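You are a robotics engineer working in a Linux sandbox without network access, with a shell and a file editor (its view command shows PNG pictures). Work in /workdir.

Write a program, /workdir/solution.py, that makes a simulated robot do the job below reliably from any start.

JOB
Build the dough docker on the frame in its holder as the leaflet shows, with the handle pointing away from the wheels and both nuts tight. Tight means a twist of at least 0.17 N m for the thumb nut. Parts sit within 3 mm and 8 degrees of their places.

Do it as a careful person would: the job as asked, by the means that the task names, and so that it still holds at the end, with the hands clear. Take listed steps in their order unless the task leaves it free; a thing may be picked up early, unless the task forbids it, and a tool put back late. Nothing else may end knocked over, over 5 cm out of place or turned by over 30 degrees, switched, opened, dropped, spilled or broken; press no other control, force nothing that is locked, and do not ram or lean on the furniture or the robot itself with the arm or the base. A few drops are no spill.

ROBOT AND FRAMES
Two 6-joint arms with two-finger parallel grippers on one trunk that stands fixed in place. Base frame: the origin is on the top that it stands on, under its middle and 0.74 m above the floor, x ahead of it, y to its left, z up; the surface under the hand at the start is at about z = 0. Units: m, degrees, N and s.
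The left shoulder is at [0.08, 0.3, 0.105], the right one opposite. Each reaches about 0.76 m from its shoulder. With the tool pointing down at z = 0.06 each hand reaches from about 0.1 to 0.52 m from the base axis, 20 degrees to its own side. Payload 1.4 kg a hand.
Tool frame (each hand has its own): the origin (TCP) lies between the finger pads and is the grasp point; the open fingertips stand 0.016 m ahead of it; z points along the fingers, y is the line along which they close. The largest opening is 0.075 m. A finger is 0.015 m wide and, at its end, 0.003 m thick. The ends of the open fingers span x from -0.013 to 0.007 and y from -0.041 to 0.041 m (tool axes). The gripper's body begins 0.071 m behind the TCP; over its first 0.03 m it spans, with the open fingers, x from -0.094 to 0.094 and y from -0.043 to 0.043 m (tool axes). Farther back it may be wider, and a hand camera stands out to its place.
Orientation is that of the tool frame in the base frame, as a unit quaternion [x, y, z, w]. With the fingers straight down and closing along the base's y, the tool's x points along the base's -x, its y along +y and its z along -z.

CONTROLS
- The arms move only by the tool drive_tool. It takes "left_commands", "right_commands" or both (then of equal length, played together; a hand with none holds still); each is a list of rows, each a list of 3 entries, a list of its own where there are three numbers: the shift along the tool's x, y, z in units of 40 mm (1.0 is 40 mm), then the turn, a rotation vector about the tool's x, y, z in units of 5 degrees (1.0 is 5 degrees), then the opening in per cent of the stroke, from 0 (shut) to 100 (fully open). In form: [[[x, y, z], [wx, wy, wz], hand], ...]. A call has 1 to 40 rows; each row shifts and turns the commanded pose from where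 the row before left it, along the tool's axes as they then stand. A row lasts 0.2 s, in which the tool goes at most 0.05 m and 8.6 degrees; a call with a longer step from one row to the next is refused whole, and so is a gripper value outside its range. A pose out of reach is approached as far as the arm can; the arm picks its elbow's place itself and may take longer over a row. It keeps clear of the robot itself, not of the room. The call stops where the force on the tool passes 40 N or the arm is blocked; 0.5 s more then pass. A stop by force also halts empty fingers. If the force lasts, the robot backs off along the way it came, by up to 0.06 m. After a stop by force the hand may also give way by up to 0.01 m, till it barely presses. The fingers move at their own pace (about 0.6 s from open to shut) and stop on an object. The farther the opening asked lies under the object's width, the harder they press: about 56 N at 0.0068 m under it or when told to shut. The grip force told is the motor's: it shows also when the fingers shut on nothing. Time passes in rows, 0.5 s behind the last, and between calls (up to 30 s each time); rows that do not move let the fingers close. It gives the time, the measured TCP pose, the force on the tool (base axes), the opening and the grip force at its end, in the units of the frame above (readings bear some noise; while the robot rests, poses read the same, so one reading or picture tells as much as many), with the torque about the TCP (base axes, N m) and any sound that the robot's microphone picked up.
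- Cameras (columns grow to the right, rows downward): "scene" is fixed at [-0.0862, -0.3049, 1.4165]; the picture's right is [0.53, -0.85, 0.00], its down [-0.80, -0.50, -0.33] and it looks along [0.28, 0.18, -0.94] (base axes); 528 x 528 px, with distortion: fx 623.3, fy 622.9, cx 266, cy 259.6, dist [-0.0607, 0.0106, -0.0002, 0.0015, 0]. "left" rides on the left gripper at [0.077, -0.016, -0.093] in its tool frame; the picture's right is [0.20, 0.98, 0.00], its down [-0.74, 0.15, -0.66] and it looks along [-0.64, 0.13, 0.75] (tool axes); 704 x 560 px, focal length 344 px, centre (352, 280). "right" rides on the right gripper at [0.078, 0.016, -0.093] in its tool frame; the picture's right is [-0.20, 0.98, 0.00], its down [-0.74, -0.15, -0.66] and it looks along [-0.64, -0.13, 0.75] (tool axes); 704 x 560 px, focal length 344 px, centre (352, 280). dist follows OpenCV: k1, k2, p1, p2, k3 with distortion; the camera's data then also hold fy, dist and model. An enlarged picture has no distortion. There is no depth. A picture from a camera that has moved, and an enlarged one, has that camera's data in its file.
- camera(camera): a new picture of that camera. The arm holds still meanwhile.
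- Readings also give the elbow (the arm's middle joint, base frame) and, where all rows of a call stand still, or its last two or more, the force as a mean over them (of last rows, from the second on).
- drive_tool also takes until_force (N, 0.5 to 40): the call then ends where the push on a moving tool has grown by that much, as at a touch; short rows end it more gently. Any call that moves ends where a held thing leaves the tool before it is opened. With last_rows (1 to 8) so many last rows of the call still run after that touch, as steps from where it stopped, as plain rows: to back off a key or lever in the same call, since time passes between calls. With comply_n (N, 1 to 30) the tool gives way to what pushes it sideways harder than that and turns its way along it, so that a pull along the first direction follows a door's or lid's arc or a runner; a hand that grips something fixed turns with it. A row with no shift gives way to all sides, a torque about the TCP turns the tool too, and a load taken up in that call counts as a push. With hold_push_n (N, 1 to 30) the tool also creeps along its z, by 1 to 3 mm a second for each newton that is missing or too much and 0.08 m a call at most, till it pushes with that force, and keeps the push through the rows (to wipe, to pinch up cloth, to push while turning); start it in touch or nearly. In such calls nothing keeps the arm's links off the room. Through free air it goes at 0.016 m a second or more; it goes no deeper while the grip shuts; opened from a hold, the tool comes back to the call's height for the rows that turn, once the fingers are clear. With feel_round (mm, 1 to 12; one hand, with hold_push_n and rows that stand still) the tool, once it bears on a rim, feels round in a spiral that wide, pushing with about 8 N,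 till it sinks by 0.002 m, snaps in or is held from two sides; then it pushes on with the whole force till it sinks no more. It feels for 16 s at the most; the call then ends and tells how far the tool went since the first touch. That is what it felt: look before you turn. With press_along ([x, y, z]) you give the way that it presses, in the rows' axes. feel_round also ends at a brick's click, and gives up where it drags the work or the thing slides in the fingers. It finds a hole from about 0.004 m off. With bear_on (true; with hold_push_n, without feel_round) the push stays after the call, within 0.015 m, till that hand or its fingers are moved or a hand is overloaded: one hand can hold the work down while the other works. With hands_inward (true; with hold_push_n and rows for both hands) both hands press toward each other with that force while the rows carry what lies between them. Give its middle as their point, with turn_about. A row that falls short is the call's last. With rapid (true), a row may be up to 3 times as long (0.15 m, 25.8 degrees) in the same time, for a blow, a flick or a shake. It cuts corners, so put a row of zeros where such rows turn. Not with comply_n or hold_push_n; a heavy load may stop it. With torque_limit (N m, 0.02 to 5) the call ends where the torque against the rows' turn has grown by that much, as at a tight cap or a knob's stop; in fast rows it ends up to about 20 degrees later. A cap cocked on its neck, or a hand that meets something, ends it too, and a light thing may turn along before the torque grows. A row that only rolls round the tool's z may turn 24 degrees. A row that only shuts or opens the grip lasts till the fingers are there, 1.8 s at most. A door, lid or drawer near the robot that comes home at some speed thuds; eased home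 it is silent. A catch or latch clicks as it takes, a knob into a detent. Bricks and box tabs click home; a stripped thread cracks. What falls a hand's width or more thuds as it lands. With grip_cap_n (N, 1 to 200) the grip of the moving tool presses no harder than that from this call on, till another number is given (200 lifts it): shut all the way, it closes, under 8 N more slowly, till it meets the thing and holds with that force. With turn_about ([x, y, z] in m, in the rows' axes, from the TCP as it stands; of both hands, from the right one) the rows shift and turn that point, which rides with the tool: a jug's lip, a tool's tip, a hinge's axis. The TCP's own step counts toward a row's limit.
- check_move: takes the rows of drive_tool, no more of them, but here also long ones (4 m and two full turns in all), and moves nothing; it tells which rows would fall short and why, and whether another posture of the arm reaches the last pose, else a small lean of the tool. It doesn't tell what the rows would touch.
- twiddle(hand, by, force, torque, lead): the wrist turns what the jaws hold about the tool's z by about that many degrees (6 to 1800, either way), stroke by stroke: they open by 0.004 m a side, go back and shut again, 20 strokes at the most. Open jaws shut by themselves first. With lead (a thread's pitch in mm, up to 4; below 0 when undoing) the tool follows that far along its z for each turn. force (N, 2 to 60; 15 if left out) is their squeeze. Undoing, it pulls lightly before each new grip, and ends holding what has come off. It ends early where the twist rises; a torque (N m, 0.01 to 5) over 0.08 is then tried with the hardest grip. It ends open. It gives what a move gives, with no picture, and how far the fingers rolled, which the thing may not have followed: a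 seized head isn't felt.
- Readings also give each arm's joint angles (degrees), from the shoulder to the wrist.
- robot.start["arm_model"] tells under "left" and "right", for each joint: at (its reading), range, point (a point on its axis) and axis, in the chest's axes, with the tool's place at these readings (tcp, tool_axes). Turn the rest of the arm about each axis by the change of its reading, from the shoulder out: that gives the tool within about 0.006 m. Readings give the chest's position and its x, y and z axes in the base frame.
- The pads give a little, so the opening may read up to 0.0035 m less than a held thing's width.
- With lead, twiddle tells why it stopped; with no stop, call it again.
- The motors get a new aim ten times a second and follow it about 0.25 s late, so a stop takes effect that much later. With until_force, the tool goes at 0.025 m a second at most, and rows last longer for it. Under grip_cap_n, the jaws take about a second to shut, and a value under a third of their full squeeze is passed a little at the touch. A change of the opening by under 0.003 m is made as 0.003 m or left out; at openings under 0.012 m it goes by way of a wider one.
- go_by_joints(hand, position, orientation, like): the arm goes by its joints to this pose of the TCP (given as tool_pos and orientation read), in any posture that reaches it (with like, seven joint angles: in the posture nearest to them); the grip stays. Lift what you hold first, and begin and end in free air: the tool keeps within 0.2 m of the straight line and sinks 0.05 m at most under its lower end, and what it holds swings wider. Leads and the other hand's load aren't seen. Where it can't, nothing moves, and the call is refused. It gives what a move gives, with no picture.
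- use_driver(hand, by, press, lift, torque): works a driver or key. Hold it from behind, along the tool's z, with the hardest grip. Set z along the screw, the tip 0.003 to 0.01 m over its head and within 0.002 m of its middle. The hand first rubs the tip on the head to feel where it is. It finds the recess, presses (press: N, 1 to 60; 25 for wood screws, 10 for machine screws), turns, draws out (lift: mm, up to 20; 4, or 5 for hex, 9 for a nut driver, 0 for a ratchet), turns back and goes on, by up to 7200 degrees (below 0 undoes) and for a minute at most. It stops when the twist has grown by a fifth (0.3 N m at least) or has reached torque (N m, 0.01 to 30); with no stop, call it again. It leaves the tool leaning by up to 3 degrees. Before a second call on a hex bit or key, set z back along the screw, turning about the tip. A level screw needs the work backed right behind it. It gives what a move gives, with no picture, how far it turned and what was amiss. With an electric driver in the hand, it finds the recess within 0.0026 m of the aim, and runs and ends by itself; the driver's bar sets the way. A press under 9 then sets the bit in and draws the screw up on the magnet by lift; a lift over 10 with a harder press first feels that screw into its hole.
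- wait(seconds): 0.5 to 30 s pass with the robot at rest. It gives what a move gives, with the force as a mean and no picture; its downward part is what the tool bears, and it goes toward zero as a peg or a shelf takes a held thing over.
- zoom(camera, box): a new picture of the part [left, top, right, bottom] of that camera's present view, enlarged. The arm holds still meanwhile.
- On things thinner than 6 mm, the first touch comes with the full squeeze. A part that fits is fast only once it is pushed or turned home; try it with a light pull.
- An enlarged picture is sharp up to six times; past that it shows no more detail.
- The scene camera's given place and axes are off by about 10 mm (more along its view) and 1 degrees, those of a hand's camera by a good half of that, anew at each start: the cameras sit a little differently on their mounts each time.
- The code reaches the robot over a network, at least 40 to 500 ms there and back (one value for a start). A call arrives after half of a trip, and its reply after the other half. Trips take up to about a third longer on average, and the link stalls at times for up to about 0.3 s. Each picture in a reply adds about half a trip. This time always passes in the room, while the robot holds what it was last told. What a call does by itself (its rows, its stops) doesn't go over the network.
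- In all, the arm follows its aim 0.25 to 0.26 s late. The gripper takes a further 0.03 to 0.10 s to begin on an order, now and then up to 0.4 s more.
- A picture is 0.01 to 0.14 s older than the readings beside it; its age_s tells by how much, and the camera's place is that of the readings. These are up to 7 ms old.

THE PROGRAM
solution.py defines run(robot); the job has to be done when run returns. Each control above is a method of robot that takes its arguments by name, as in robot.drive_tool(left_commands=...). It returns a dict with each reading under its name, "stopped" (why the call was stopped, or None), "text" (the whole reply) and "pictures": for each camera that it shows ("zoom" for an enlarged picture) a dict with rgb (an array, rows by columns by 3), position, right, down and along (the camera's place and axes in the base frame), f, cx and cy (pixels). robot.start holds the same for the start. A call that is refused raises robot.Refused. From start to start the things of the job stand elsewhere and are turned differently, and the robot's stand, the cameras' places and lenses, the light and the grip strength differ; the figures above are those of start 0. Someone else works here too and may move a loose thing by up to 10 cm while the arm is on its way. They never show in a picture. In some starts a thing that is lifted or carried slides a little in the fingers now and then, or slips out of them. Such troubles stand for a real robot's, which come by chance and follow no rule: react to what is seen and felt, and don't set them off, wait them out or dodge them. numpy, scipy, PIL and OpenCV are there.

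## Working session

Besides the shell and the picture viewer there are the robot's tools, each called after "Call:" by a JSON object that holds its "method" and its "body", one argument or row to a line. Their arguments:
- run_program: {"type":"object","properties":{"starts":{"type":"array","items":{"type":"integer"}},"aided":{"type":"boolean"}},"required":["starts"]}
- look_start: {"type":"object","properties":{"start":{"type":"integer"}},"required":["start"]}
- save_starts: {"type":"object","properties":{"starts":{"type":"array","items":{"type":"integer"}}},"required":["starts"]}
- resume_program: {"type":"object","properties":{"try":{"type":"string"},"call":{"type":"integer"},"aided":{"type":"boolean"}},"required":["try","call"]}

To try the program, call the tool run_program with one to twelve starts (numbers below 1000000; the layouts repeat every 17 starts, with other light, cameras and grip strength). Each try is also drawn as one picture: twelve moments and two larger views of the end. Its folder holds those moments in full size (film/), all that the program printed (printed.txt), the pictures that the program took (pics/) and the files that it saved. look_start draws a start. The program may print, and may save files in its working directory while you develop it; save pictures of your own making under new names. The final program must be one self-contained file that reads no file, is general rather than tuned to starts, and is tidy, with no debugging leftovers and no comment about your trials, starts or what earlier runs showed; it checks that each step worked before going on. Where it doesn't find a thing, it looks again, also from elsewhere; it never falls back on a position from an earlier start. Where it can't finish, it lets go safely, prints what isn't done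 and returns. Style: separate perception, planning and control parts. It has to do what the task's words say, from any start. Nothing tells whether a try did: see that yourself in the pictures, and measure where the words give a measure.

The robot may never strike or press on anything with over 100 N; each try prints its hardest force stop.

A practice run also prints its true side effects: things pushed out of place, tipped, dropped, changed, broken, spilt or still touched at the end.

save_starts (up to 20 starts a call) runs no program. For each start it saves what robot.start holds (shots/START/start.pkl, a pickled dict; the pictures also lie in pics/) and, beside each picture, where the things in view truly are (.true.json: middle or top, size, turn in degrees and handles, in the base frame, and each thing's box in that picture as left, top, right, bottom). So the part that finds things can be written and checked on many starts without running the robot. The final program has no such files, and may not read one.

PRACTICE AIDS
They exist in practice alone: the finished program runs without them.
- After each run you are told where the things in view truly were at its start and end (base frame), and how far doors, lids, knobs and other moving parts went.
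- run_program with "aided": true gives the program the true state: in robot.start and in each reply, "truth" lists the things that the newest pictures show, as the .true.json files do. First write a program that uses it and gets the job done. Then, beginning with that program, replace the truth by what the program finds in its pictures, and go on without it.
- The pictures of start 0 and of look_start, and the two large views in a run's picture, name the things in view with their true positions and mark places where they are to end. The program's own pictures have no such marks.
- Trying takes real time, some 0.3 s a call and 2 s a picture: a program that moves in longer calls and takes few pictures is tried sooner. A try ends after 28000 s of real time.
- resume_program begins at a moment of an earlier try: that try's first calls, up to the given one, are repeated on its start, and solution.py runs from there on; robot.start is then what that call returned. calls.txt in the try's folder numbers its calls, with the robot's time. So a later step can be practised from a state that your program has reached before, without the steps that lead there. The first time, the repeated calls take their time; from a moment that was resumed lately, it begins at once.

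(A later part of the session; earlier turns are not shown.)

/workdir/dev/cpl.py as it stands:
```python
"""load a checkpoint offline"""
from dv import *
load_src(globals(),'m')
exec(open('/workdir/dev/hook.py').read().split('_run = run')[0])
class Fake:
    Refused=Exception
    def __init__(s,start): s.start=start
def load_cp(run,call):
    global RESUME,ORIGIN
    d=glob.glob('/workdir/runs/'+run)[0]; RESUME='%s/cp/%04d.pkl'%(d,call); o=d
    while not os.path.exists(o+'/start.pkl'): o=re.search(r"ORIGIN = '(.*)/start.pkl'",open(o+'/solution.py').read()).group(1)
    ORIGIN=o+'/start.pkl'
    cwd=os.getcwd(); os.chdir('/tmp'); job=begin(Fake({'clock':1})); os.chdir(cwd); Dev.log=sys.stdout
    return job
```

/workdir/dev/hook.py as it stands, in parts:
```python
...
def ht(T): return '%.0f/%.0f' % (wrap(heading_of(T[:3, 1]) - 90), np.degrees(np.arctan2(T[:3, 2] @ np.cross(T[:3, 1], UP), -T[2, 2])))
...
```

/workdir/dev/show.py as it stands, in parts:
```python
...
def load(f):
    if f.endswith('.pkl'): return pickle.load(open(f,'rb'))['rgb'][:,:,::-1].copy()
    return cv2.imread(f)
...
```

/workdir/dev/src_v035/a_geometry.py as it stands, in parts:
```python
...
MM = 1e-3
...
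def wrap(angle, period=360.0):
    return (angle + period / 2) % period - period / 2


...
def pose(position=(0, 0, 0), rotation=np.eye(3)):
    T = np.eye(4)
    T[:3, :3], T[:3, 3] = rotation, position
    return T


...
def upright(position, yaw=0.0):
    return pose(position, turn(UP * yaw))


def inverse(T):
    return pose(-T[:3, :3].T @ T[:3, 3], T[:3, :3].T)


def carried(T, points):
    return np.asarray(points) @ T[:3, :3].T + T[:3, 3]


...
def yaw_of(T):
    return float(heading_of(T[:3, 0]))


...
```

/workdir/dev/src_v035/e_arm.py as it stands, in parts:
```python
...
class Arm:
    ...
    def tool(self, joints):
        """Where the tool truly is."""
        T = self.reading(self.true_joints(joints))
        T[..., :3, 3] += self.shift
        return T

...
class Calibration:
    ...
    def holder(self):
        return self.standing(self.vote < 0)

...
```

```bash
cd /workdir/dev; cat src/j_survey.py src/m_job.py; cat hook.py
```

```text
# =============================================================================
# Control: looking round
# =============================================================================
# Poses of the left hand (x, y, z, heading, tilt) that see its half of the table; the right hand mirrors them.
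ROUND_OF_VIEWS = ((0.40, 0.33, 0.17, 3, 20), (0.30, 0.33, 0.17, 5, 5), (0.17, 0.12, 0.15, -65, 0),
                  (0.27, 0.15, 0.17, -35, 5), (0.27, 0.30, 0.15, -95, 0), (0.24, 0.45, 0.15, -55, 0))
# Poses that see the frame from close by: distance short of it, height, heading from the arm's own, tilt.
CALIBRATION_VIEWS = ((0.12, 0.19, 0, 20), (0.07, 0.195, 0, 35), (0.02, 0.195, 45, 45), (0.02, 0.195, -45, 45),
                     (0.04, 0.2, 0, 55))
SPARE_VIEWS = ((0.14, 0.18, 30, 25), (0.14, 0.18, -30, 25), (0.17, 0.15, 0, 35))
MOST_GLANCES = 30


class Survey:
    """Finds the cameras, the frame, the errors of the arms and the parts."""

    def __init__(self, crew):
        self.crew, self.scene = crew, crew.scene
        self.calibration = Calibration([hand.arm for hand in crew.hands])
        self.shots = []

    def maps(self):
        cover = self.scene.cover()
        return [TableMap(shot, cover) for shot in self.shots]

    def look_round(self):
        for hand in self.crew.hands:
            self.find_camera(hand)
        for hand in self.crew.hands:
            self.shots += [hand.look() for _ in self.tour(hand)]
        self.find_frame()
        for hand in self.crew.hands:
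            self.crew.park(self.crew.other(hand))
            self.calibrate(hand)
        self.scene.leaflet = find_leaflet(self.shots)
        maps, self.shots = self.maps(), []
        find_parts(maps, self.scene, fallen=False)
        self.search(maps)

    def tour(self, hand):
        """Pauses where the hand is, and then at each pose of its round that it can get to."""
        yield
        side = hand.arm.outward
        for x, y, z, heading, tilt in ROUND_OF_VIEWS:
            if self.crew.go(hand, [tool_pose((x, y * side, z), heading * side, tilt)]):
                yield

    def find_camera(self, hand):
        """Finds where the camera sits on the hand, from how it sees the fingers; if need be, over other ground."""
        fits = []
        for _ in self.tour(hand):
            views = {}
            for opening in (MAX_OPENING, 0):
                hand.open_to(opening)
                views[opening] = View(hand.look(hand.tool[:3, 3], 2.4, wide=True).view.pictures)
            fits.append(fit_mount(hand.arm, views))
            note("mount", hand.side, fits[-1].support, (inverse(fits[-1].pose) - hand.arm.read_mount)[:3, 3] / MM)  # DBG
            if fits[-1].support > 0.52:
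                break
        best = max(fits, key=lambda fit: fit.support)
        if best.support < 0.3:
            raise Unfinished(f"the {hand.side} camera does not make out its fingers")
        hand.arm.mount = inverse(best.pose)

    def find_frame(self):
        self.scene.leaflet = find_leaflet(self.shots)
        ahead = (np.abs(MAP_POINTS[..., 1]) < BOTH_REACH) & (np.abs(MAP_POINTS[..., 0] - 0.45) < 0.15)
        for maps in itertools.chain([self.maps()], ([table] for table in self.glances(ahead))):
            self.scene.holder = self.scene.frame = find_holder(maps)
            if self.scene.holder is not None:
                return
        raise Unfinished("the frame is not to be seen")

    def calibrate(self, hand):
        for number, (back, height, aside, tilt) in enumerate(CALIBRATION_VIEWS + SPARE_VIEWS):
            count, place = self.calibration.count(hand.arm), self.scene.holder[:3, 3]
            if number >= len(CALIBRATION_VIEWS) and count >= 3:
                break
            heading = heading_of(place - hand.arm.base)
            T = tool_pose(place - back * direction(heading) + height * UP, heading + aside, tilt)
            if not np.isfinite(self.crew.room(hand).cost(T[None], 0)[0]) or not self.crew.go(hand, [T]):
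                continue
            shot = hand.look(place + 0.1 * UP, 2, wide=True)
            self.shots.append(shot)
            fit, lead = sight_holder(shot, self.scene.holder, roughly=count == 0)
            note("calib", hand.side, round(fit.support, 2), fit.count, round(lead))  # DBG
            if fit.support > 0.45:
                self.calibration.add(shot, fit, lead)
                self.scene.holder = self.scene.frame = self.calibration.holder
        note("errors", hand.arm.errors, self.calibration.place)  # DBG
        if not self.calibration.count(hand.arm):
            raise Unfinished(f"the {hand.side} camera does not make out the frame")

    def glances(self, odds, maps=()):
        """New views of the table, each of where, by those odds, a thing that the maps miss is likeliest to be."""
        rooms, cover, surface, taken = self.crew.rooms(), self.scene.cover(), self.scene.on_top(MAP_POINTS), []
        for _ in range(MOST_GLANCES):
            odds = odds * np.maximum(np.prod([1 - table.seen * clearness(table.range) for table in maps], axis=0), 0.06)
            views = [(share / (1 + distance(hand.tool, T)), hand, T) for hand, room in zip(self.crew.hands, rooms)
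                     for share, T in overlooks(room, odds) if not any(np.allclose(T, before) for before in taken)]
            _, hand, T = max(views, key=lambda view: view[0])
            taken.append(T)
            self.crew.park(self.crew.other(hand))
            hand.asked = 0
            maps = [TableMap(hand.look(), cover, surface)] if self.crew.go(hand, [T]) else []
            note("glance", hand.side, T[:3, 3], ht(T), len(maps))  # DBG
            [draw(table.shot, [], "glance") for table in maps]  # DBG
            yield from maps

    def search(self, maps=()):
        """Looks for the parts that are missing, till none is or all the table has been seen."""
        near, self.scene.lost_near = self.scene.lost_near, None
        glances = self.glances(likely_places(self.crew.rooms(), near), maps)
        while any(self.scene.missing(kind) for kind in STOCK) and (table := next(glances, None)):
            find_parts([table], self.scene, fallen=not maps)

    def inspect(self):
        """Checks that the finished docker stands upright in its holder."""
        middle = carried(self.scene.frame, UP * 0.09)
        for hand in self.crew.hands:
            self.crew.park(self.crew.other(hand))
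            hand.asked = MAX_OPENING
            poses = lookouts(self.crew.room(hand), middle + 0.06 * UP, yaw_of(self.scene.frame))
            if self.crew.go(hand, poses[:6]):
                shot, docker = hand.look(middle, 1.5), self.scene.assembly()
                fit = locate(docker, shot.view, [shot.seen(self.scene.frame)], trust(3 * MM, 2, 2), 10 * MM)
                note("inspect", fit.support, fit.count, lean_of(shot.camera @ fit.pose))  # DBG
                draw(shot, [(self.scene.assembly(), fit.pose)], "inspect")  # DBG
                if fit.support > 0.3 and lean_of(shot.camera @ fit.pose) < 6:
                    return
        raise Unfinished("the docker is not seen to stand upright in its holder")


# =============================================================================
# Control: the job
# =============================================================================
class Job:
    def __init__(self, robot):
        self.crew = Crew(robot)
        self.survey = Survey(self.crew)
        self.picker = Picker(self.crew, self.survey)

    @property
    def steps_left(self):
        return leaflet_steps()[len(self.crew.scene.mounted):]

    def build(self):
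        if not self.crew.scene.things():  # DBG
            self.survey.look_round()
        while self.steps_left:
            checkpoint(self, "step")  # DBG
            self.do(self.steps_left[0])
        self.survey.inspect()

    def do(self, step):
        for _ in range(ATTEMPTS):
            try:
                self.picker.clear_way(self.steps_left)
                hand, goal = self.picker.fetch(step)
                (Screwing if step.kind is NUT else Mounting)(self.crew, hand, step, goal).run()
            except Setback as setback:
                print(f"{step}: {setback}")
                note("SETBACK", setback)  # DBG
            if step not in self.steps_left:
                return
        raise Unfinished(f"{ATTEMPTS} attempts have failed")

    def leave(self):
        """Sets down what is still held, and takes both hands clear."""
        for hand in self.crew.hands:
            try:
                if self.picker.holder() is hand:
                    self.picker.set_down(hand)
                self.crew.park(hand)
            except Setback as setback:
                print(f"the {hand.side} hand is not clear: {setback}")


def run(robot):
    job = Job(robot)
    job = begin(robot)  # DBG
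    try:
        job.build()
        print("The dough docker is built, and both nuts are tight.")
    except (Setback, Unfinished) as trouble:
        print(f"Stopped: {trouble}. Not done: {'; '.join(map(str, job.steps_left)) or 'the last check'}.")
    job.leave()
# ---------------------------------------------------------------- development harness
import builtins, json, os, pickle, sys, time, traceback
np.set_printoptions(precision=1, suppress=True, linewidth=200)
NAMES = {'docker wheel': WHEEL, 'spacer ring': RING, 'long sleeve': SLEEVE, 'docker handle': HANDLE, 'top link': LINK, 'thumb nut': NUT}
KINDS = {k.name: k for k in STOCK}
class Dev:
    calls = 0; clock = 0; truth = []; log = None; job = None; state = None
class Counted:
    def __init__(self, robot, start):
        self.robot, self.start, self.Refused = robot, start, robot.Refused
    def __getattr__(self, name):
        def call(**kw):
            Dev.calls += 1
            r = getattr(self.robot, name)(**kw)
            Dev.clock = r.get('clock', Dev.clock)
            if r.get('truth'): Dev.truth = r['truth']
            for l in r.get('text', '').splitlines():
                if not l.startswith(('clock', 'left_', 'right_', 'chest', 'left joints allow', 'right joints allow')) and name not in ('zoom', 'camera', 'check_move'): note('  >', l[:250])
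            return r
        return call
def tru(*names):
    return ' | '.join('%s %s y%.0f t%s' % (t['name'].split()[-1], (np.array(t['centre']) * 1e3).round().astype(int), t['yaw'], t.get('tilt')) for t in sorted(Dev.truth, key=lambda t: (t['name'] == 'docker frame', t['centre'][2])) if t['name'].split()[-1] in names and abs(t['centre'][2]) > .024)
def note(*a):
    print('%4d %5.0f' % (Dev.calls, Dev.clock), *[round(float(x), 2) if isinstance(x, (float, np.floating)) else x for x in a], file=Dev.log, flush=True)
def ht(T): return '%.0f/%.0f' % (wrap(heading_of(T[:3, 1]) - 90), np.degrees(np.arctan2(T[:3, 2] @ np.cross(T[:3, 1], UP), -T[2, 2])))
def versus(kind, T):
    mid = carried(T, kind.solids[0].pose[:3, 3] if kind else (0, 0, .0815))
    c = [t for t in Dev.truth if NAMES.get(t['name'], 0) is kind or (kind is None and t['name'] == 'docker frame')]
    if not c: return ''
    t = min(c, key=lambda t: np.linalg.norm(mid - t['centre']))
    return 'est-true %s yaw %.1f true tilt %s est %.1f' % ((mid - t['centre']) / MM, wrap(yaw_of(T) - t['yaw'], (kind.spin or 1e-3) if kind else 360), t.get('tilt'), lean_of(T))
def draw(shot, items, name):
    pic = shot.view.pictures[0]; im = pic.rgb[:, :, ::-1].copy()
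    for k, (shape, T) in enumerate(items):
        for p, P, n in View([pic], shot.view.blind).edges(shape, T):
            for u in p.project(P): cv2.circle(im, (int(round(u[0] * 16)), int(round(u[1] * 16))), 12, [(255, 0, 255), (0, 255, 255), (255, 255, 0)][k % 3], -1, cv2.LINE_AA, 4)
    os.makedirs('dbg', exist_ok=True); cv2.imwrite('dbg/%04d_%s.jpg' % (Dev.calls, name), im)
    pickle.dump(dict(side=shot.arm.side, joints=shot.joints, pics=[(cv2.imencode('.png', p.rgb)[1], p.focal, p.centre) for p in shot.view.pictures], blind=shot.view.blind.solids, camera=shot.camera,
                     cit=shot.arm.camera_in_tool, poses=[T for _, T in items], truth=Dev.truth, mounted=len(Dev.job.crew.scene.mounted)), open('dbg/%04d_%s.pkl' % (Dev.calls, name), 'wb'))
def plain(x):
    if isinstance(x, Kind): return ('@kind', x.name)
    if isinstance(x, Thing): return ('@Thing', {k: plain(v) for k, v in vars(x).items()})
    if isinstance(x, list): return [plain(v) for v in x]
    return x
def revive(x):
    if isinstance(x, tuple) and x and isinstance(x[0], str):
        if x[0] == '@kind': return KINDS[x[1]]
        if x[0] == '@Thing': return Thing(**{k: revive(v) for k, v in x[1].items()})
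    if isinstance(x, list): return [revive(v) for v in x]
    return x
def checkpoint(_, name, extra=None):
    crew = Dev.job.crew
    s = dict(name=name, calls=Dev.calls, extra=plain(extra), scene={k: plain(v) for k, v in vars(crew.scene).items()},
             hands=[dict({k: plain(v) for k, v in vars(h).items() if k not in ('robot', 'arm', 'reply')}, reply={k: v for k, v in h.reply.items() if k != 'pictures'}) for h in crew.hands],
             arms=[(h.arm.mount, h.arm.errors) for h in crew.hands])
    os.makedirs('cp', exist_ok=True); pickle.dump(s, open('cp/%04d.pkl' % Dev.calls, 'wb')); note('checkpoint', name, Dev.calls, 'real %.0f cpu %.0f' % (time.time() - Dev.t0, time.process_time()))
def begin(robot):
    Dev.log = open('log.txt', 'w'); Dev.t0 = time.time()
    if 'arm_model' in robot.start and robot.start['clock'] == 0:
        pickle.dump(robot.start, open('start.pkl', 'wb')); Dev.truth = robot.start.get('truth') or []
        Dev.job = Job(Counted(robot, robot.start))
        return Dev.job
    s = pickle.load(open(RESUME, 'rb'))
    job = Dev.job = Job(Counted(robot, pickle.load(open(ORIGIN, 'rb')))); Dev.calls = s['calls']
    vars(job.crew.scene).update({k: revive(v) for k, v in s['scene'].items()})
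    for h, d, (m, e) in zip(job.crew.hands, s['hands'], s['arms']):
        vars(h).update({k: revive(v) for k, v in d.items()}); h.arm.mount = m; h.arm.set_errors(e)
    Dev.state = (s['name'], revive(s['extra']))
    if 'experiment' in globals(): experiment(job, Dev.state)
    return job
def true_place(kind):
    f = [t for t in Dev.truth if t['name'] == 'docker frame']; c = [t for t in Dev.truth if NAMES.get(t['name'], 0) is kind and t['centre'][2] > .1]
    if not f or not c: return ''
    f = f[0]; t = max(c, key=lambda t: t['centre'][2]); p = carried(inverse(upright(np.array(f['centre']) - .0815 * UP, f['yaw'])), t['centre']) / MM
    return 'true mid %s tilt %s frame tilt %s' % (p.round(1), t.get('tilt'), f.get('tilt'))
def rel(a, b=None):
    T = a if b is None else inverse(b.pose) @ a.pose
    return '%s lean %s' % ((T[:3, 3] / MM).round(1), np.degrees(T[:2, 2]).round(1))
_run = run
def run(robot):
    try: _run(robot)
    except Exception:
        traceback.print_exc(file=Dev.log); Dev.log.flush(); print('FAILED', traceback.format_exc()[-500:])
    note('END real %.0f cpu %.0f' % (time.time() - Dev.t0, time.process_time()))
```

```bash
cd /workdir/runs/037_start207; sed -n '94,135p' log.txt | cut -c1-250; cd /workdir/dev; export OMP_NUM_THREADS=1; cat > t62.py <<'EOF'
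from cpl import *
job=load_cp('037_start207',174)
sc=job.crew.scene
print('leaflet', sc.leaflet[:3,3], yaw_of(sc.leaflet))
print('holder', sc.holder[:3,3], yaw_of(sc.holder))
st=pickle.load(open('/workdir/runs/037_start207/start.pkl','rb'))
for t in st['truth']:
    if 'leaflet' in t['name']: print(t)
for h in job.crew.hands: print(h.side,h.tool[:3,3],ht(h.tool),h.joints)
EOF
python3 t62.py; ls /workdir/runs/037_start207/pics | sed -n '1,400p' | tr '\n' ' ' | cut -c1-3000
```

```text
 149   248 DROP wheel [443.5  -5.9 195.6] frame [-53.5  -8.9 195.6]
 149   248 checkpoint dropped 149 real 381 cpu 59
 152   251 glance left [0.3 0.1 0.2] -75/15 1
 155   256 glance left [0.3 0.1 0.2] -5/15 1
 155   256 leaning wheel 0.5 386 est-true [ 6.7  1.9 -2.2] yaw -0.7 true tilt 180 est 0.0
 155   256 found wheel 0.5 [443.5 253.2] 0 est-true [4.5 0.2 0. ] yaw -0.9 true tilt 180 est 0.0
 155   256 PLAN wheel on the round post, 0 mm up left [465.5 346.6] 9/40 1.2 True 3 [ 0.  0. 40.]
 158   261 leaning wheel 0.16 248 est-true [-44.1  -0.1   5.3] yaw -14.4 true tilt 0 est 24.7
 158   261 sight wheel 0.14 [ 15.  -13.2  23.4] est-true [-63.5 -14.6  23.4] yaw -4.2 true tilt 0 est 0.0
 159   264 SETBACK the wheel is not where it was seen
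 162   267 glance left [0.4 0.3 0.2] 35/15 1
 162   267 leaning wheel 0.5 395 est-true [ 1.1 -0.6 -2.1] yaw -0.8 true tilt 0 est 0.0
 162   267 found wheel 0.49 [543.2 346.3] 0 est-true [-0.8 -1.7  0. ] yaw -1.3 true tilt 0 est 0.0
 162   267 PLAN wheel on the round post, 0 mm up left [600.7 284.4] -7/40 1.2 True 3 [ 0.  0. 40.]
 165   271 sight wheel 0.61 [-5.  -0.1 -4.1] est-true [-0.3 -1.6 -4.1] yaw -0.3 true tilt 0 est 0.0
 167   273 sight wheel 0.61 [-0.1 -0.   0.3] est-true [-0.4 -1.6 -3.8] yaw -0.2 true tilt 0 est 0.0
 168   276    settle [0.6 0.7 2.3]
 169   276 sight wheel 0.64 [ 0.1  0.1 -0.7] est-true [-0.3 -1.5 -4.5] yaw -0.1 true tilt 0 est 0.0
 170   278    settle [0.7 0.4 2.7]
 171   279    settle [ 0.9 -0.1  1.2]
 172   281 gripped 34.4 20.9
 174   282 held 0.62 338 [1.3 0.2 0.9] [ 0.1  0.5 -0.6] est-true [-0.1 -0.8 -3.7] yaw 0.4 true tilt 0 est 0.6
 174   282 seat -39/41 1.49
 174   282 RESULT ok wheel took 34
 174   282 checkpoint drill 174 real 424 cpu 63
 176   288   > heard: thud
 176   288   > stopped in row 14 (left hand): the held thing left the tool; the commanded pose is now the measured one
 176   288 SETBACK stopped in row 14 (left hand): the held thing left the tool; the commanded pose is now the measured one
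 179   292 glance left [0.3 0.1 0.2] -110/15 1
 179   292 leaning wheel 0.53 410 est-true [3.6 2.2 3.9] yaw -0.0 true tilt 14 est 12.7
 179   292 leaning wheel 0.36 374 est-true [ -33.9 -293.2   -7.2] yaw -13.6 true tilt 14 est 17.7
 179   292 leaning wheel 0.37 412 est-true [ -40.8 -326.6   -2.2] yaw 14.1 true tilt 14 est 30.4
 179   292 found wheel 0.49 [390.1  52.9] 0 est-true [ 5.1 -2.1 -4. ] yaw 0.5 true tilt 14 est 0.0
 179   292 PLAN spacer ring on the round post, 14 mm up left [260.7 -73.3] -60/40 0.8 True 3 [ 0.  0. 40.]
 182   299 sight spacer ring 0.66 [-1.2 -4.8  3.4] est-true [ 0.5 -0.   3.4] yaw -0.0 true tilt 0 est 0.0
 184   300 sight spacer ring 0.69 [-0.1 -0.1  0.2] est-true [ 0.4 -0.1  3.6] yaw -0.0 true tilt 0 est 0.0
 185   303    settle [0.1 0.3 2. ]
 186   303 sight spacer ring 0.63 [ 1.2  0.2 -0.5] est-true [1.6 0.1 3.1] yaw -0.0 true tilt 0 est 0.0
 187   305    settle [-0.6  0.5 -0.5]
 188   307 gripped 21.8 21.5
 190   308 held 0.62 196 [-0.2  0.1  1.1] [-0.3 -0.1  0. ] est-true [1.7 0.5 4.2] yaw -0.0 true tilt 0 est 0.3
 190   308 seat -40/40 0.68
leaflet [ 0.5  0.  -0. ] -3.0000000000000004
holder [ 0.5 -0.1  0. ] -90.18637194155374
{'name': 'leaflet', 'centre': [0.6, 0.009, 0.133], 'size': [0.42, 0.193, 0.265], 'yaw': -84.0, 'tilt': 0, 'foot_top_z': [0.0, 0.265]}
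left [0.6 0.3 0.1] -6/40 [-1.  31.4 85.8 20.  -2.7  4.8]
right [ 0.2 -0.5  0.2] -55/30 [-56.4 -24.4 104.   70.2   2.9  -3.7]
000_left.json 000_left.png 000_right.json 000_right.png 000_scene.json 000_scene.png 002_zoom.json 002_zoom.png 003_left.json 003_left.png 005_zoom.json 005_zoom.png 006_left.json 006_left.png 009_zoom.json 009_zoom.png 010_right.json 010_right.png 012_zoom.json 012_zoom.png 013_right.json 013_right.png 014_left.json 014_left.png 018_left.json 018_left.png 021_left.json 021_left.png 025_left.json 025_left.png 029_left.json 029_left.png 032_left.json 032_left.png 036_left.json 036_left.png 037_right.json 037_right.png 040_right.json 040_right.png 044_right.json 044_right.png 047_right.json 047_right.png 051_right.json 051_right.png 055_right.json 055_right.png 058_right.json 058_right.png 065_zoom.json 065_zoom.png 066_left.json 066_left.png 069_zoom.json 069_zoom.png 070_left.json 070_left.png 074_zoom.json 074_zoom.png 075_left.json 075_left.png 079_zoom.json 079_zoom.png 080_left.json 080_left.png 083_zoom.json 083_zoom.png 084_left.json 084_left.png 091_zoom.json 091_zoom.png 092_right.json 092_right.png 096_zoom.json 096_zoom.png 097_right.json 097_right.png 101_zoom.json 101_zoom.png 102_right.json 102_right.png 106_zoom.json 106_zoom.png 107_right.json 107_right.png 110_zoom.json 110_zoom.png 111_right.json 111_right.png 115_zoom.json 115_zoom.png 117_zoom.json 117_zoom.png 121_zoom.json 121_zoom.png 128_right.json 128_right.png 132_right.json 132_right.png 136_right.json 136_right.png 139_right.json 139_right.png 143_right.json 143_right.png 149_left.json 149_left.png 155_right.json 155_right.png 161_left.json 161_left.png 164_left.json 164_left.png 168_zoom.json 168_zoom.png 170_zoom.json 170_zoom.png 173_zoom.json 173_zoom.png 180_left.json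 180_left.png 183_left.json 183_left.png 187_zoom.json 187_zoom.png 191_left.json 191_left.png 194_zoom.json 194_zoom.png 196_zoom.json 196_zoom.png 199_zoom.json 199_zoom.png 204_zoom.json 204_zoom.png 210_left.json 210_left.png 213_zoom.json 213_zoom.png 215_zoom.json 215_zoom.png 217_zoom.json 217_zoom.png 222_zoom.json 222_zoom.png 228_left.json 228_left.png 231_zoom.json 231_zoom.png 233_zoom.json 233_zoom.png 236_zoom.json 236_zoom.png 239_zoom.json 239_zoom.png 242_zoom.json 242_zoom.png 252_zoom.json 252_zoom.png 255_zoom.json 255_zoom.png 259_zoom.json 259_zoom.png 266_right.json 266_right.png 269_right.json 269_right.png 272_zoom.json 272_zoom.png 274_zoom.json 274_zoom.png 276_zoom.json 276_zoom.png 282_zoom.json 282_zoom.png 285_zoom.json 285_zoom.png 292_zoom.json 292_zoom.png 295_zoom.json 295_zoom.png 298_zoom.json 298_zoom.png 304_right.json 304_right.png 307_zoom.json 307_zoom.png 309_zoom.json 309_zoom.png 314_zoom.json 314_zoom.png 317_zoom.json 317_zoom.png 325_zoom.json 325_zoom.png 326_right.json 326_right.png 328_zoom.json 328_zoom.png 329_right.json 329_right.png 331_zoom.json 331_zoom.png 332_right.json 332_right.png 338_zoom.json 338_zoom.png 345_right.json 345_right.png 348_right.json 348_right.png 351_right.json 351_right.png 354_zoom.json 354_zoom.png 355_right.json 355_rig
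```

```bash
cd /workdir/dev; cat src/f3_find.py; cat src/f2_sight.py
```

```text
# =============================================================================
# Perception: finding things on the table
# =============================================================================
MAP_STEP, MAP_HEIGHT, MAP_RANGE = 4 * MM, 12 * MM, 0.56
MAP_POINTS = np.stack(np.meshgrid(np.arange(0, 0.85, MAP_STEP), np.arange(-0.7, 0.7, MAP_STEP), MAP_HEIGHT),
                      axis=-1)[:, :, 0]
LEAST_SUPPORT = {HANDLE: 0.58, WHEEL: 0.45, NUT: 0.45, RING: 0.45, SLEEVE: 0.5, LINK: 0.66}


class TableMap:
    """A wide view laid flat on the table, and how strongly each tint shows there."""

    def __init__(self, shot, cover, surface=MAP_POINTS):
        self.shot, self.surface, picture, camera = shot, surface, shot.view.pictures[-1], shot.camera
        points = carried(inverse(camera), surface)
        pixels = picture.project(points)
        self.range = np.linalg.norm(points, axis=-1).astype(np.float32)
        seen = picture.contains(pixels) & (self.range < MAP_RANGE)
        seen[seen] = ~shot.view.blind.hides(points[seen], np.zeros(3))
        seen[seen] = ~cover.hides(surface[seen], camera[:3, 3])
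        self.seen = cv2.erode(seen.astype(np.uint8), np.ones((3, 3), np.uint8)) > 0
        smooth = cv2.GaussianBlur(picture.rgb, (0, 0), 1.2)
        colours = cv2.remap(smooth, pixels.astype(np.float32), None, cv2.INTER_LINEAR)
        grey = np.median(colours[seen], axis=0) if seen.any() else np.full(3, 128)
        colours[~self.seen] = grey
        red, green, blue = np.moveaxis(np.log((colours + 10.0) / (grey + 10.0)), -1, 0)
        light = np.log((colours[..., 1] + 10.0) / (cv2.medianBlur(colours[..., 1].copy(), 25) + 10.0))
        plain = np.maximum(np.abs(red - green), np.abs(green - blue)) < 0.22
        tints = {"white": light * plain / 0.35, "black": -light * plain / 0.7,
                 "green": (green - np.maximum(red, blue)) / 0.35,
                 "red": (red - green - 1.5 * np.abs(green - blue)) / 0.6,
                 "wood": np.minimum(2.5 * (red - green), green - blue - 0.3 * (red - green)) / 0.25}
        self.tints = {name: np.clip(1.25 * tint - 0.25, 0, 1).astype(np.float16) for name, tint in tints.items()}
        self.tints["any"] = np.max(list(self.tints.values()), axis=0)

    def spots(self, tint, size):
        """Places where a patch of about that size (mm) has the tint, and how promising each is."""
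        image, blur = self.tints[tint].astype(np.float32), 0.3 * size * MM / MAP_STEP
        patch = cv2.GaussianBlur(image, (0, 0), blur) - cv2.GaussianBlur(image, (0, 0), 4 * blur)
        peaks = (patch >= cv2.dilate(patch, np.ones((7, 7), np.uint8))) & (patch > 0.1) & self.seen
        return [(strength / (far + 0.15), self.shot, point)
                for strength, far, point in zip(patch[peaks], self.range[peaks], self.surface[peaks])]


def at_height(eye, point, height):
    """Where the eye's ray through the point has that height."""
    return eye + (point - eye) * (height - eye[2]) / (point[2] - eye[2])


def fit_on_table(kind, shot, spot, lie):
    """A part that lies in that way (its pose at the origin) round the spot, and how well the view shows it."""
    eye, middle = shot.camera[:3, 3], kind.solids[0].pose[:3, 3]
    lie = raised(lie, spot[2] - MAP_HEIGHT)
    height = carried(lie, middle)[2]
    period = kind.spin if lean_of(lie) < 45 or lean_of(lie) > 135 else 360
    guesses = []
    for yaw in np.arange(0, period or 1, min(period / 4, 12) or 1):
        T = upright((0, 0, 0), yaw) @ lie
        guesses.append(shot.seen(shifted(T, at_height(eye, spot, height) - carried(T, middle))))
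    fit = locate(kind.shape, shot.view.wide(), guesses, trust(12 * MM, 2, 6), (8 + 0.25 * kind.length) * MM, scale=0.8)
    T = shot.camera @ fit.pose
    whole = len(kind.shape.outline(inverse(fit.pose)[:3, 3])[0])
    found = at_height(eye, carried(T, middle), height)
    T = upright((0, 0, 0), heading_of((T[:3, :3] @ lie[:3, :3].T)[:, 0])) @ lie
    return Thing(kind, shifted(T, found - carried(T, middle))), fit.support * min(1, fit.count / (0.8 * whole))


def fit_leaning(shot, thing):
    """A part that leans on something round where it seems to lie flat, and how well the view shows it."""
    kind, eye = thing.kind, shot.camera[:3, 3]
    seen, fit = sight_leaning(shot, thing, (6 + 0.1 * kind.length) * MM)
    whole = len(kind.shape.outline(inverse(fit.pose)[:3, 3])[0])
    lowest = carried(seen.pose, kind.shape.outline(inverse(fit.pose)[:3, 3])[0])[:, 2].min()
    found = at_height(eye, seen.middle, seen.middle[2] - lowest + np.clip(lowest, 0, PLATE_TOP * MM))
    return Thing(kind, shifted(seen.pose, found - seen.middle)), fit.support * min(1, fit.count / (0.8 * whole))


def lies_of(kind, fallen):
    """The ways in which a part may lie on the table, as its poses at the origin."""
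    lies = [pose(UP * REST_HEIGHT * MM)] if kind is LINK else []
    if fallen or not lies:
        lies.append(np.eye(4))
    if fallen and kind not in (WHEEL, LINK):
        lies.append(pose(UP * kind.width / 2 * MM, turn([90, 0, 0])))
    if fallen and kind is NUT:
        lies.append(pose(UP * kind.height * MM, turn([180, 0, 0])))
    return lies


def candidates(maps, scene, kind):
    """Spots that may be a part of that kind and are not yet accounted for, the most promising first."""
    tried = []
    for _, shot, spot in sorted((spot for table in maps for spot in table.spots(kind.tint, min(kind.length, 60))),
                                key=lambda spot: -spot[0]):
        if scene.is_free(spot, 6 * MM) and sum(np.linalg.norm(spot - other) < 0.025 for other in tried) < 3:
            tried.append(spot)
            yield shot, spot


def find_parts(maps, scene, fallen):
    """Adds to the scene those of the missing parts that the maps show, the best shown first."""
    spots = {kind: candidates(maps, scene, kind) for kind in STOCK}
    for _, (kind, least) in itertools.product(range(3), LEAST_SUPPORT.items()):
        batch = itertools.islice(spots[kind], 12 + 5 * scene.missing(kind) if scene.missing(kind) else 0)
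        found = [(*fit_on_table(kind, shot, spot, lie), shot) for shot, spot in batch for lie in lies_of(kind, fallen)]
        found.sort(key=lambda find: -find[1])
        if fallen and found and found[0][1] < least + 0.1:
            leaning = [(*fit_leaning(shot, thing), shot) for thing, support, shot in found[:3] if support > 0.25]
            found = sorted(found + [(thing, support - 0.06, shot) for thing, support, shot in leaning],
                           key=lambda find: -find[1])
        for thing, support, _ in found:
            doubt = 0.04 * sum(np.linalg.norm(miss - thing.middle) < 0.02 for miss in scene.misses) ** 2
            if support > least + doubt and scene.missing(kind) and scene.has_room_for(thing):
                note("found", kind.name, round(support, 2), thing.middle[:2] / MM, round(lean_of(thing.pose)), versus(kind, thing.pose))  # DBG
                scene.loose.append(thing)
                if kind is LINK and scene.rest is None:
                    scene.rest = upright(thing.pose[:3, 3] * (1, 1, 0), yaw_of(thing.pose))


def either_way(view, T):
    """The frame in its holder near that pose, the better way round, and its lead in evidence over the other."""
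    worse, better = sorted((refine(FRAME_IN_HOLDER, view, start, start, trust(0.03, 5, 8))
                            for start in (T, spun_about_z(T, 180))), key=lambda fit: fit.evidence)
    return better, better.evidence - worse.evidence


def find_holder(maps):
    """The frame in its holder, at a patch of wood between the hands, from cameras that may be some degrees off."""
    spots = [spot for table in maps for spot in table.spots("wood", 100) if abs(spot[2][1]) < BOTH_REACH + 0.05]
    found = []
    for _, shot, spot in sorted(spots, key=lambda spot: -spot[0])[:8]:
        eye, guesses = shot.camera[:3, 3], []
        for x, y in itertools.product((-4, 0, 4), repeat=2):
            camera = turned_about(shot.camera, eye, turn([x, y, 0]))
            middle = at_height(eye, carried(camera @ inverse(shot.camera), spot), MAP_HEIGHT)
            guesses += [inverse(camera) @ upright(middle * (1, 1, 0), yaw) for yaw in range(0, 180, 15)]
        view = shot.view.wide()
        rough = locate(FRAME_IN_HOLDER, view, guesses, trust(0.03, 5, 8), 0.04, scale=0.4, keep=5)
        fit, _ = either_way(view, rough.pose)
        note("holder", round(fit.support, 2), fit.count, versus(None, shot.camera @ fit.pose))  # DBG
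        if fit.support > 0.6 and fit.count > 150:
            seen = shot.camera @ fit.pose
            found.append((fit.evidence, upright(seen[:3, 3] * (1, 1, 0), yaw_of(seen))))
    return max(found, key=lambda find: find[0])[1] if found else None


def sight_holder(shot, holder, roughly):
    """The frame in its holder from close by; roughly tells that the camera may still be some degrees off."""
    if roughly:
        pivot = shot.arm.tool(shot.joints)[:3, 3]
        guesses = [shot.seen(turned_about(holder, pivot, turn([x, y, 0])))
                   for x, y in itertools.product(range(-6, 7, 3), repeat=2)]
        fit = locate(FRAME_IN_HOLDER, shot.view.wide(), guesses, trust(0.03, 5, 5), 0.03, scale=0.7, keep=5)
    else:
        fit = locate(FRAME_IN_HOLDER, shot.view, [shot.seen(holder)], trust(0.01, 2, 2), 0.008, scale=0.8, keep=2)
    return either_way(shot.view, fit.pose)


def find_leaflet(shots):
    """The leaflet's pose: the middle of its lower edge, with x pointing away. It is lighter than what lies round it."""
    lean = np.radians(LEAFLET_LEAN)
    slope, side = np.array([np.sin(lean), 0, np.cos(lean)]), np.array([0.0, 1.0, 0.0])
    border = [(side * y, slope) for y in np.linspace(-0.47, 0.47, 14) * LEAFLET_WIDTH]
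    border += [(side * end * LEAFLET_WIDTH / 2 + slope * up, -end * side)
               for end in (-1, 1) for up in np.linspace(0.05, 0.7, 8) * LEAFLET_LENGTH]
    border, inward = np.moveaxis(np.array(border), 1, 0)
    lights = []
    for shot in shots:
        picture = shot.view.pictures[-1].reduced(2)
        paper = cv2.morphologyEx(picture.rgb[..., 1], cv2.MORPH_CLOSE, np.ones((5, 5), np.uint8))
        light = np.log(paper + np.float32(10))
        rays = picture.rays(np.moveaxis(np.indices(light.shape)[::-1, ::4, ::4], 0, -1))
        hidden = shot.view.blind.hides(rays.reshape(-1, 3), np.zeros(3)).reshape(rays.shape[:2]).astype(np.uint8)
        light[cv2.resize(cv2.dilate(hidden, np.ones((3, 3), np.uint8)), light.shape[::-1]) > 0] = np.nan
        lights.append((inverse(shot.camera), picture, light))

    def score(places, margin):
        local = np.vstack([border + margin * inward, border - margin * inward]) * MM
        points = local @ spun(2, -np.radians(places[:, 2])) + (places * (1, 1, 0))[:, None]
        total = np.zeros(len(places))
        for camera, picture, light in lights:
            pixels = picture.project(carried(camera, points)).astype(np.float32)
            inside, outside = np.split(cv2.remap(light, pixels, None, cv2.INTER_NEAREST, borderValue=np.nan), 2, axis=1)
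            total += np.nansum(np.clip(inside - outside, -0.3, 0.3), axis=1)
        return total

    places = grid(np.arange(0.3, 0.8, 0.025), np.arange(-0.45, 0.46, 0.03), range(-72, 73, 8))
    step, around = np.array([0.025, 0.03, 8]), grid(*[(-1, 0, 1)] * 3)
    for margin in (22, 14, 9, 6):
        scores = np.concatenate([score(batch, margin) for batch in np.array_split(places, 12)])
        best = places[np.argsort(-scores)[:12]]
        step /= 2
        places = np.unique((best[:, None] + step * around).reshape(-1, 3), axis=0)
    return upright(best[0] * (1, 1, 0), best[0, 2]) if scores.max() > 6 else None


# =============================================================================
# Perception: a part from close by, in the fingers and on the frame
# =============================================================================
PAD = np.array([0.0, 0.0, 9 * MM])      # where the fingers bear on a part, in the tool's axes
LEAST_CLOSE_SUPPORT = {HANDLE: 0.4, WHEEL: 0.36, NUT: 0.34, RING: 0.46, SLEEVE: 0.46, LINK: 0.46}
PLAIN_SUPPORT = 0.58      # a part that is shown less well than this may be leaning
LEAST_LEAN = 4.0          # degrees; a part that seems to lean less lies level


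def fit_loose(shot, thing, reach):
    """A fit of a loose part within reach (m) of where it is believed to lie."""
    kind, far = thing.kind, reach > 0.01
    yaws = np.arange(-15, 16, 6) if far and (kind.spin or lean_of(thing.pose) > 45) else (0,)
    slides = (0, -0.03, 0.03) if far and kind is HANDLE else (0,)
    guesses = [shot.seen(turned_about(thing.pose, thing.middle, turn(UP * yaw)) @ pose((slide, 0, 0)))
               for slide in slides for yaw in yaws]
    up = np.abs(thing.pose[2, :3])
    weights = trust(5 * MM, 1 + 4 * up[:2], 1 + 4 * up[2])
    fit = locate(kind.shape, shot.view, guesses, weights, reach, keep=3 * len(slides))
    draw(shot, [(kind.shape, fit.pose)], "sight")  # DBG
    return fit


def sight_leaning(shot, thing, reach):
    """A part that may lean on something, and so lie otherwise than believed; and how well it is shown."""
    yaws = (-12, 0, 12) if thing.kind.spin or lean_of(thing.pose) > 45 else (0,)
    guesses = [shot.seen(turned_about(thing.pose, thing.middle, turn(lean * direction(way)) @ turn(UP * yaw)))
               for lean, way, yaw in grid((12, 26), np.arange(0.0, 360, 45), yaws)]
    fit = locate(thing.kind.shape, shot.view, guesses, trust(8 * MM, 8, 8), reach, keep=6)
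    draw(shot, [(thing.kind.shape, fit.pose)], "lean")  # DBG
    seen = Thing(thing.kind, shot.camera @ fit.pose)
    steepest = max(np.vstack([seen.pose[:3, :3].T, -seen.pose[:3, :3].T]), key=lambda axis: axis[2])
    if angle_between(steepest, UP) < LEAST_LEAN:
        seen.pose = turned_about(seen.pose, seen.middle, shortest_turn(steepest, UP))
    note("leaning", thing.kind.name, fit.support, fit.count, versus(thing.kind, seen.pose))  # DBG
    return seen, fit


def shows_bore(shot, T):
    """Whether the upper face of the handle's socket, seen at pose T, has the dark bore in it; None if it is hidden."""
    picture, up = shot.view.pictures[-1], shot.camera[2, :3]
    square = np.stack(np.meshgrid(*[np.arange(-10, 10.1, 1)] * 2), axis=-1).reshape(-1, 2)
    points = carried(T, 13 * MM * UP) + 13 * MM * up + square * MM @ np.array([T[:3, 0], np.cross(up, T[:3, 0])])
    pixels, size = picture.project(points), np.abs(square).max(1)
    if not picture.contains(pixels).all() or shot.view.blind.hides(points, np.zeros(3)).mean() > 0.2:
        return None
    light = picture.rgb[tuple(pixels.round().astype(int).T[::-1])].mean(1) + 5
    note("bore", np.percentile(light[size <= 4], 25) / np.median(light[size >= 8]))  # DBG
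    return np.percentile(light[size <= 4], 25) < 0.78 * np.median(light[size >= 8])


def sight_part(shot, thing, reach):
    """A loose part within reach (m) of where it is believed to lie: its pose, and how well it is shown."""
    kind, fit = thing.kind, fit_loose(shot, thing, reach)
    if kind is NUT and reach > 0.01:
        other = fit_loose(shot, thing.twin(), reach)
        thing, fit = (thing.twin(), other) if other.support > fit.support + 0.04 else (thing, fit)
    if fit.support < PLAIN_SUPPORT and reach > 0.01:
        leaning, better = sight_leaning(shot, thing, reach)
        if better.support > max(0.5, fit.support + 0.12):
            return leaning.pose, better.support
    seen, standing = Thing(kind, shot.camera @ fit.pose), abs(thing.pose[2, 2]) > 0.7
    yaw = turn_vector(seen.pose[:3, :3] @ thing.pose[:3, :3].T)[2] if kind.spin or not standing else 0
    if kind is HANDLE and reach > 0.01 and shows_bore(shot, fit.pose) not in (None, standing):
        thing = thing.twin()
    return shifted(turned_about(thing.pose, thing.middle, turn(UP * yaw)), seen.middle - thing.middle), fit.support


def find_held(kind, view, tool, hold):
    """A part between the fingers of a tool (in the camera's axes); it may have swung or slid since it had that hold."""
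    best = locate(kind.shape, view, [tool @ hold], trust(1.5 * MM, (1, 1.5), 1), 2.5 * MM, scale=2.5, keep=2)
    for swings, reach in (((-10, -5, 5, 10), 3 * MM), (range(-40, 41, 5), 10 * MM)):
        guesses = [tool @ turned_about(hold, PAD, turn([0, swing, 0])) for swing in swings]
        fit = locate(kind.shape, view, guesses, trust(2 * MM, (1, 2), 1), reach, scale=2.5, keep=4)
        if fit.support > 0.9 * best.support and fit.evidence > 1.15 * best.evidence:
            best = fit
        if best.support > 0.45:
            break
    return best


def watch_held(shot, assembly, frame, kind, fingers, relative, hold):
    """Fits of a part in the other hand's fingers, believed at that pose relative to the frame, and of the frame."""
    gripped = Shape().add(kind.shape).add(fingers, inverse(hold))
    seen = shot.seen(frame)
    stand = locate(assembly, shot.view.behind(gripped, seen @ relative), [seen], trust(2 * MM, 0.7, 0.7), 6 * MM)
    view = shot.view.behind(assembly, stand.pose)
    tool = locate(gripped, view, [stand.pose @ relative], trust(2 * MM, 1, 1), 6 * MM, scale=2).pose @ inverse(hold)
    return find_held(kind, view.behind(fingers, tool), tool, hold), stand


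def relative_pose(sightings):
    """The part's pose in the frame's axes, from fits of both in each of some views."""
    first, total, pull = None, np.zeros((6, 6)), np.zeros(6)
    for part, frame in sightings:
        relative = inverse(frame.pose) @ part.pose
        first = relative if first is None else first
        back = relative[:3, :3].T
        carry = np.block([[back, -back @ np.cross(relative[:3, 3], np.eye(3)).T], [np.zeros((3, 3)), back]])
        sight = np.append(part.pose[:3, 3] @ part.pose[:3, :3], np.zeros(3))
        weights = np.linalg.inv(np.linalg.inv(part.weights) + carry @ np.linalg.inv(frame.weights) @ carry.T
                                + 0.015 ** 2 * np.outer(sight, sight) + np.linalg.inv(trust(0.15 * MM, 0.3, 0.3)))
        total, pull = total + weights, pull + weights @ drift(first, relative)
    step = np.linalg.solve(total, pull)
    return first @ pose(step[:3], turn(np.degrees(step[3:])))


def find_on_post(shot, assembly, frame, kind, seat, low, high):
    """Fits of a part that is on its post, between those heights (m) over its seat, and of the frame."""
    shape = HUB if kind is WHEEL else kind.shape
    seen = shot.seen(frame)
    view = shot.view.behind(shape, seen @ raised(seat, max(low, 0)))
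    stand = locate(assembly, view, [seen], trust(2 * MM, 1, 1), 6 * MM)
    guesses = [stand.pose @ raised(seat, height) for height in np.arange(low, high + 2 * MM, 2 * MM)]
    play = (0.3 if kind is NUT else 0.6) * MM
    part = locate(shape, shot.view.behind(assembly, stand.pose), guesses,
                  trust((play, play, 2 * MM), 0.5 if kind is NUT else 1.5, 2), 1.5 * MM, scale=2.5, keep=4)
    draw(shot, [(shape, part.pose), (assembly, stand.pose)], "post")  # DBG
    return part, stand
```

```bash
cd /workdir/dev; export OMP_NUM_THREADS=1; cat > t62.py <<'EOF'
from cpl import *
np.set_printoptions(precision=1, suppress=True)
for d in sorted(glob.glob('/workdir/runs/03[0-7]_start*')):
    if not os.path.exists(d+'/start.pkl'): continue
    cps=sorted(glob.glob(d+'/cp/*.pkl'))
    if not cps: continue
    s=pickle.load(open(cps[0],'rb')); L=s['scene']['leaflet']; H=s['scene']['holder']
    st=pickle.load(open(d+'/start.pkl','rb'))
    t=[t for t in (st.get('truth') or []) if 'leaflet' in t['name']]
    if not t or L is None: print(d[-12:], 'no', L is None); continue
    t=t[0]
    T=upright(np.array(t['centre'])*(1,1,0), t['yaw']+90)@pose((-0.0965,0,0))
    D=inverse(T)@L
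    ends=[carried(D,(0,y,0))[:2]/MM for y in (0.21,-0.21)]
    print(d[-12:], 'off',D[:2,3]/MM,'yaw %.1f'%yaw_of(D),'left end',ends[0],'right end',ends[1], 'holder in leaflet',(inverse(T)@H)[:2,3]/MM, round(wrap(yaw_of(inverse(T)@H),180),1))
EOF
python3 t62.py
```

```text
031_start153 no False
031_start154 no False
031_start155 off [ 3.2 -2.4] yaw 0.0 left end [  3.2 207.6] right end [   3.2 -212.4] holder in leaflet [-139.2    0.7] 88.7
031_start156 off [ 4.6 -6.9] yaw -1.0 left end [  8.3 203. ] right end [   1.  -216.9] holder in leaflet [-57.1 -53.2] 83.8
031_start158 no False
031_start159 no False
031_start160 no False
031_start161 no False
031_start162 off [4.8 1.3] yaw 1.0 left end [  1.2 211.3] right end [   8.5 -208.7] holder in leaflet [-99.  108.8] 86.9
031_start165 no False
034_start157 off [ 5.  -0.8] yaw 1.0 left end [  1.3 209.1] right end [   8.6 -210.8] holder in leaflet [-127.4  106.6] -84.3
034_start163 no False
034_start164 no False
034_start166 no False
034_start167 off [ 3.4 -4.9] yaw -1.0 left end [  7.1 205.1] right end [  -0.2 -214.8] holder in leaflet [-142.2  -40.8] -89.1
034_start168 off [1.7 4.3] yaw 1.0 left end [ -2.  214.3] right end [   5.3 -205.6] holder in leaflet [-127.6  -27.5] -88.6
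034_start169 no False
034_start176 off [ 6.5 -2.1] yaw -1.0 left end [ 10.2 207.9] right end [   2.9 -212. ] holder in leaflet [-142.5    6.9] -89.1
034_start177 no False
034_start178 off [4.5 6.3] yaw 1.0 left end [  0.8 216.3] right end [   8.1 -203.6] holder in leaflet [-112.8   29.1] -85.8
037_start200 no False
037_start201 off [ 3.4 -4.9] yaw -1.0 left end [  7.1 205.1] right end [  -0.2 -214.8] holder in leaflet [-142.7  -40.8] -89.0
037_start202 off [1.7 4.3] yaw -0.0 left end [  1.7 214.3] right end [   1.7 -205.7] holder in leaflet [-127.6  -28.4] -89.1
037_start203 no False
037_start204 off [5.4 2.7] yaw 1.0 left end [  1.7 212.7] right end [   9.  -207.2] holder in leaflet [-139.7   33.5] -90.0
037_start205 off [ 3.1 -1.4] yaw -0.0 left end [  3.1 208.6] right end [   3.1 -211.4] holder in leaflet [-135.7    5.2] -89.1
037_start206 no False
037_start207 off [30.7  1.6] yaw -9.0 left end [ 63.5 209.1] right end [  -2.2 -205.8] holder in leaflet [-57.6 -52.6] 83.8
037_start208 off [7.7 3.2] yaw 1.0 left end [  4.  213.2] right end [  11.3 -206.7] holder in leaflet [-127.7  106.7] -84.2
037_start209 no False
```

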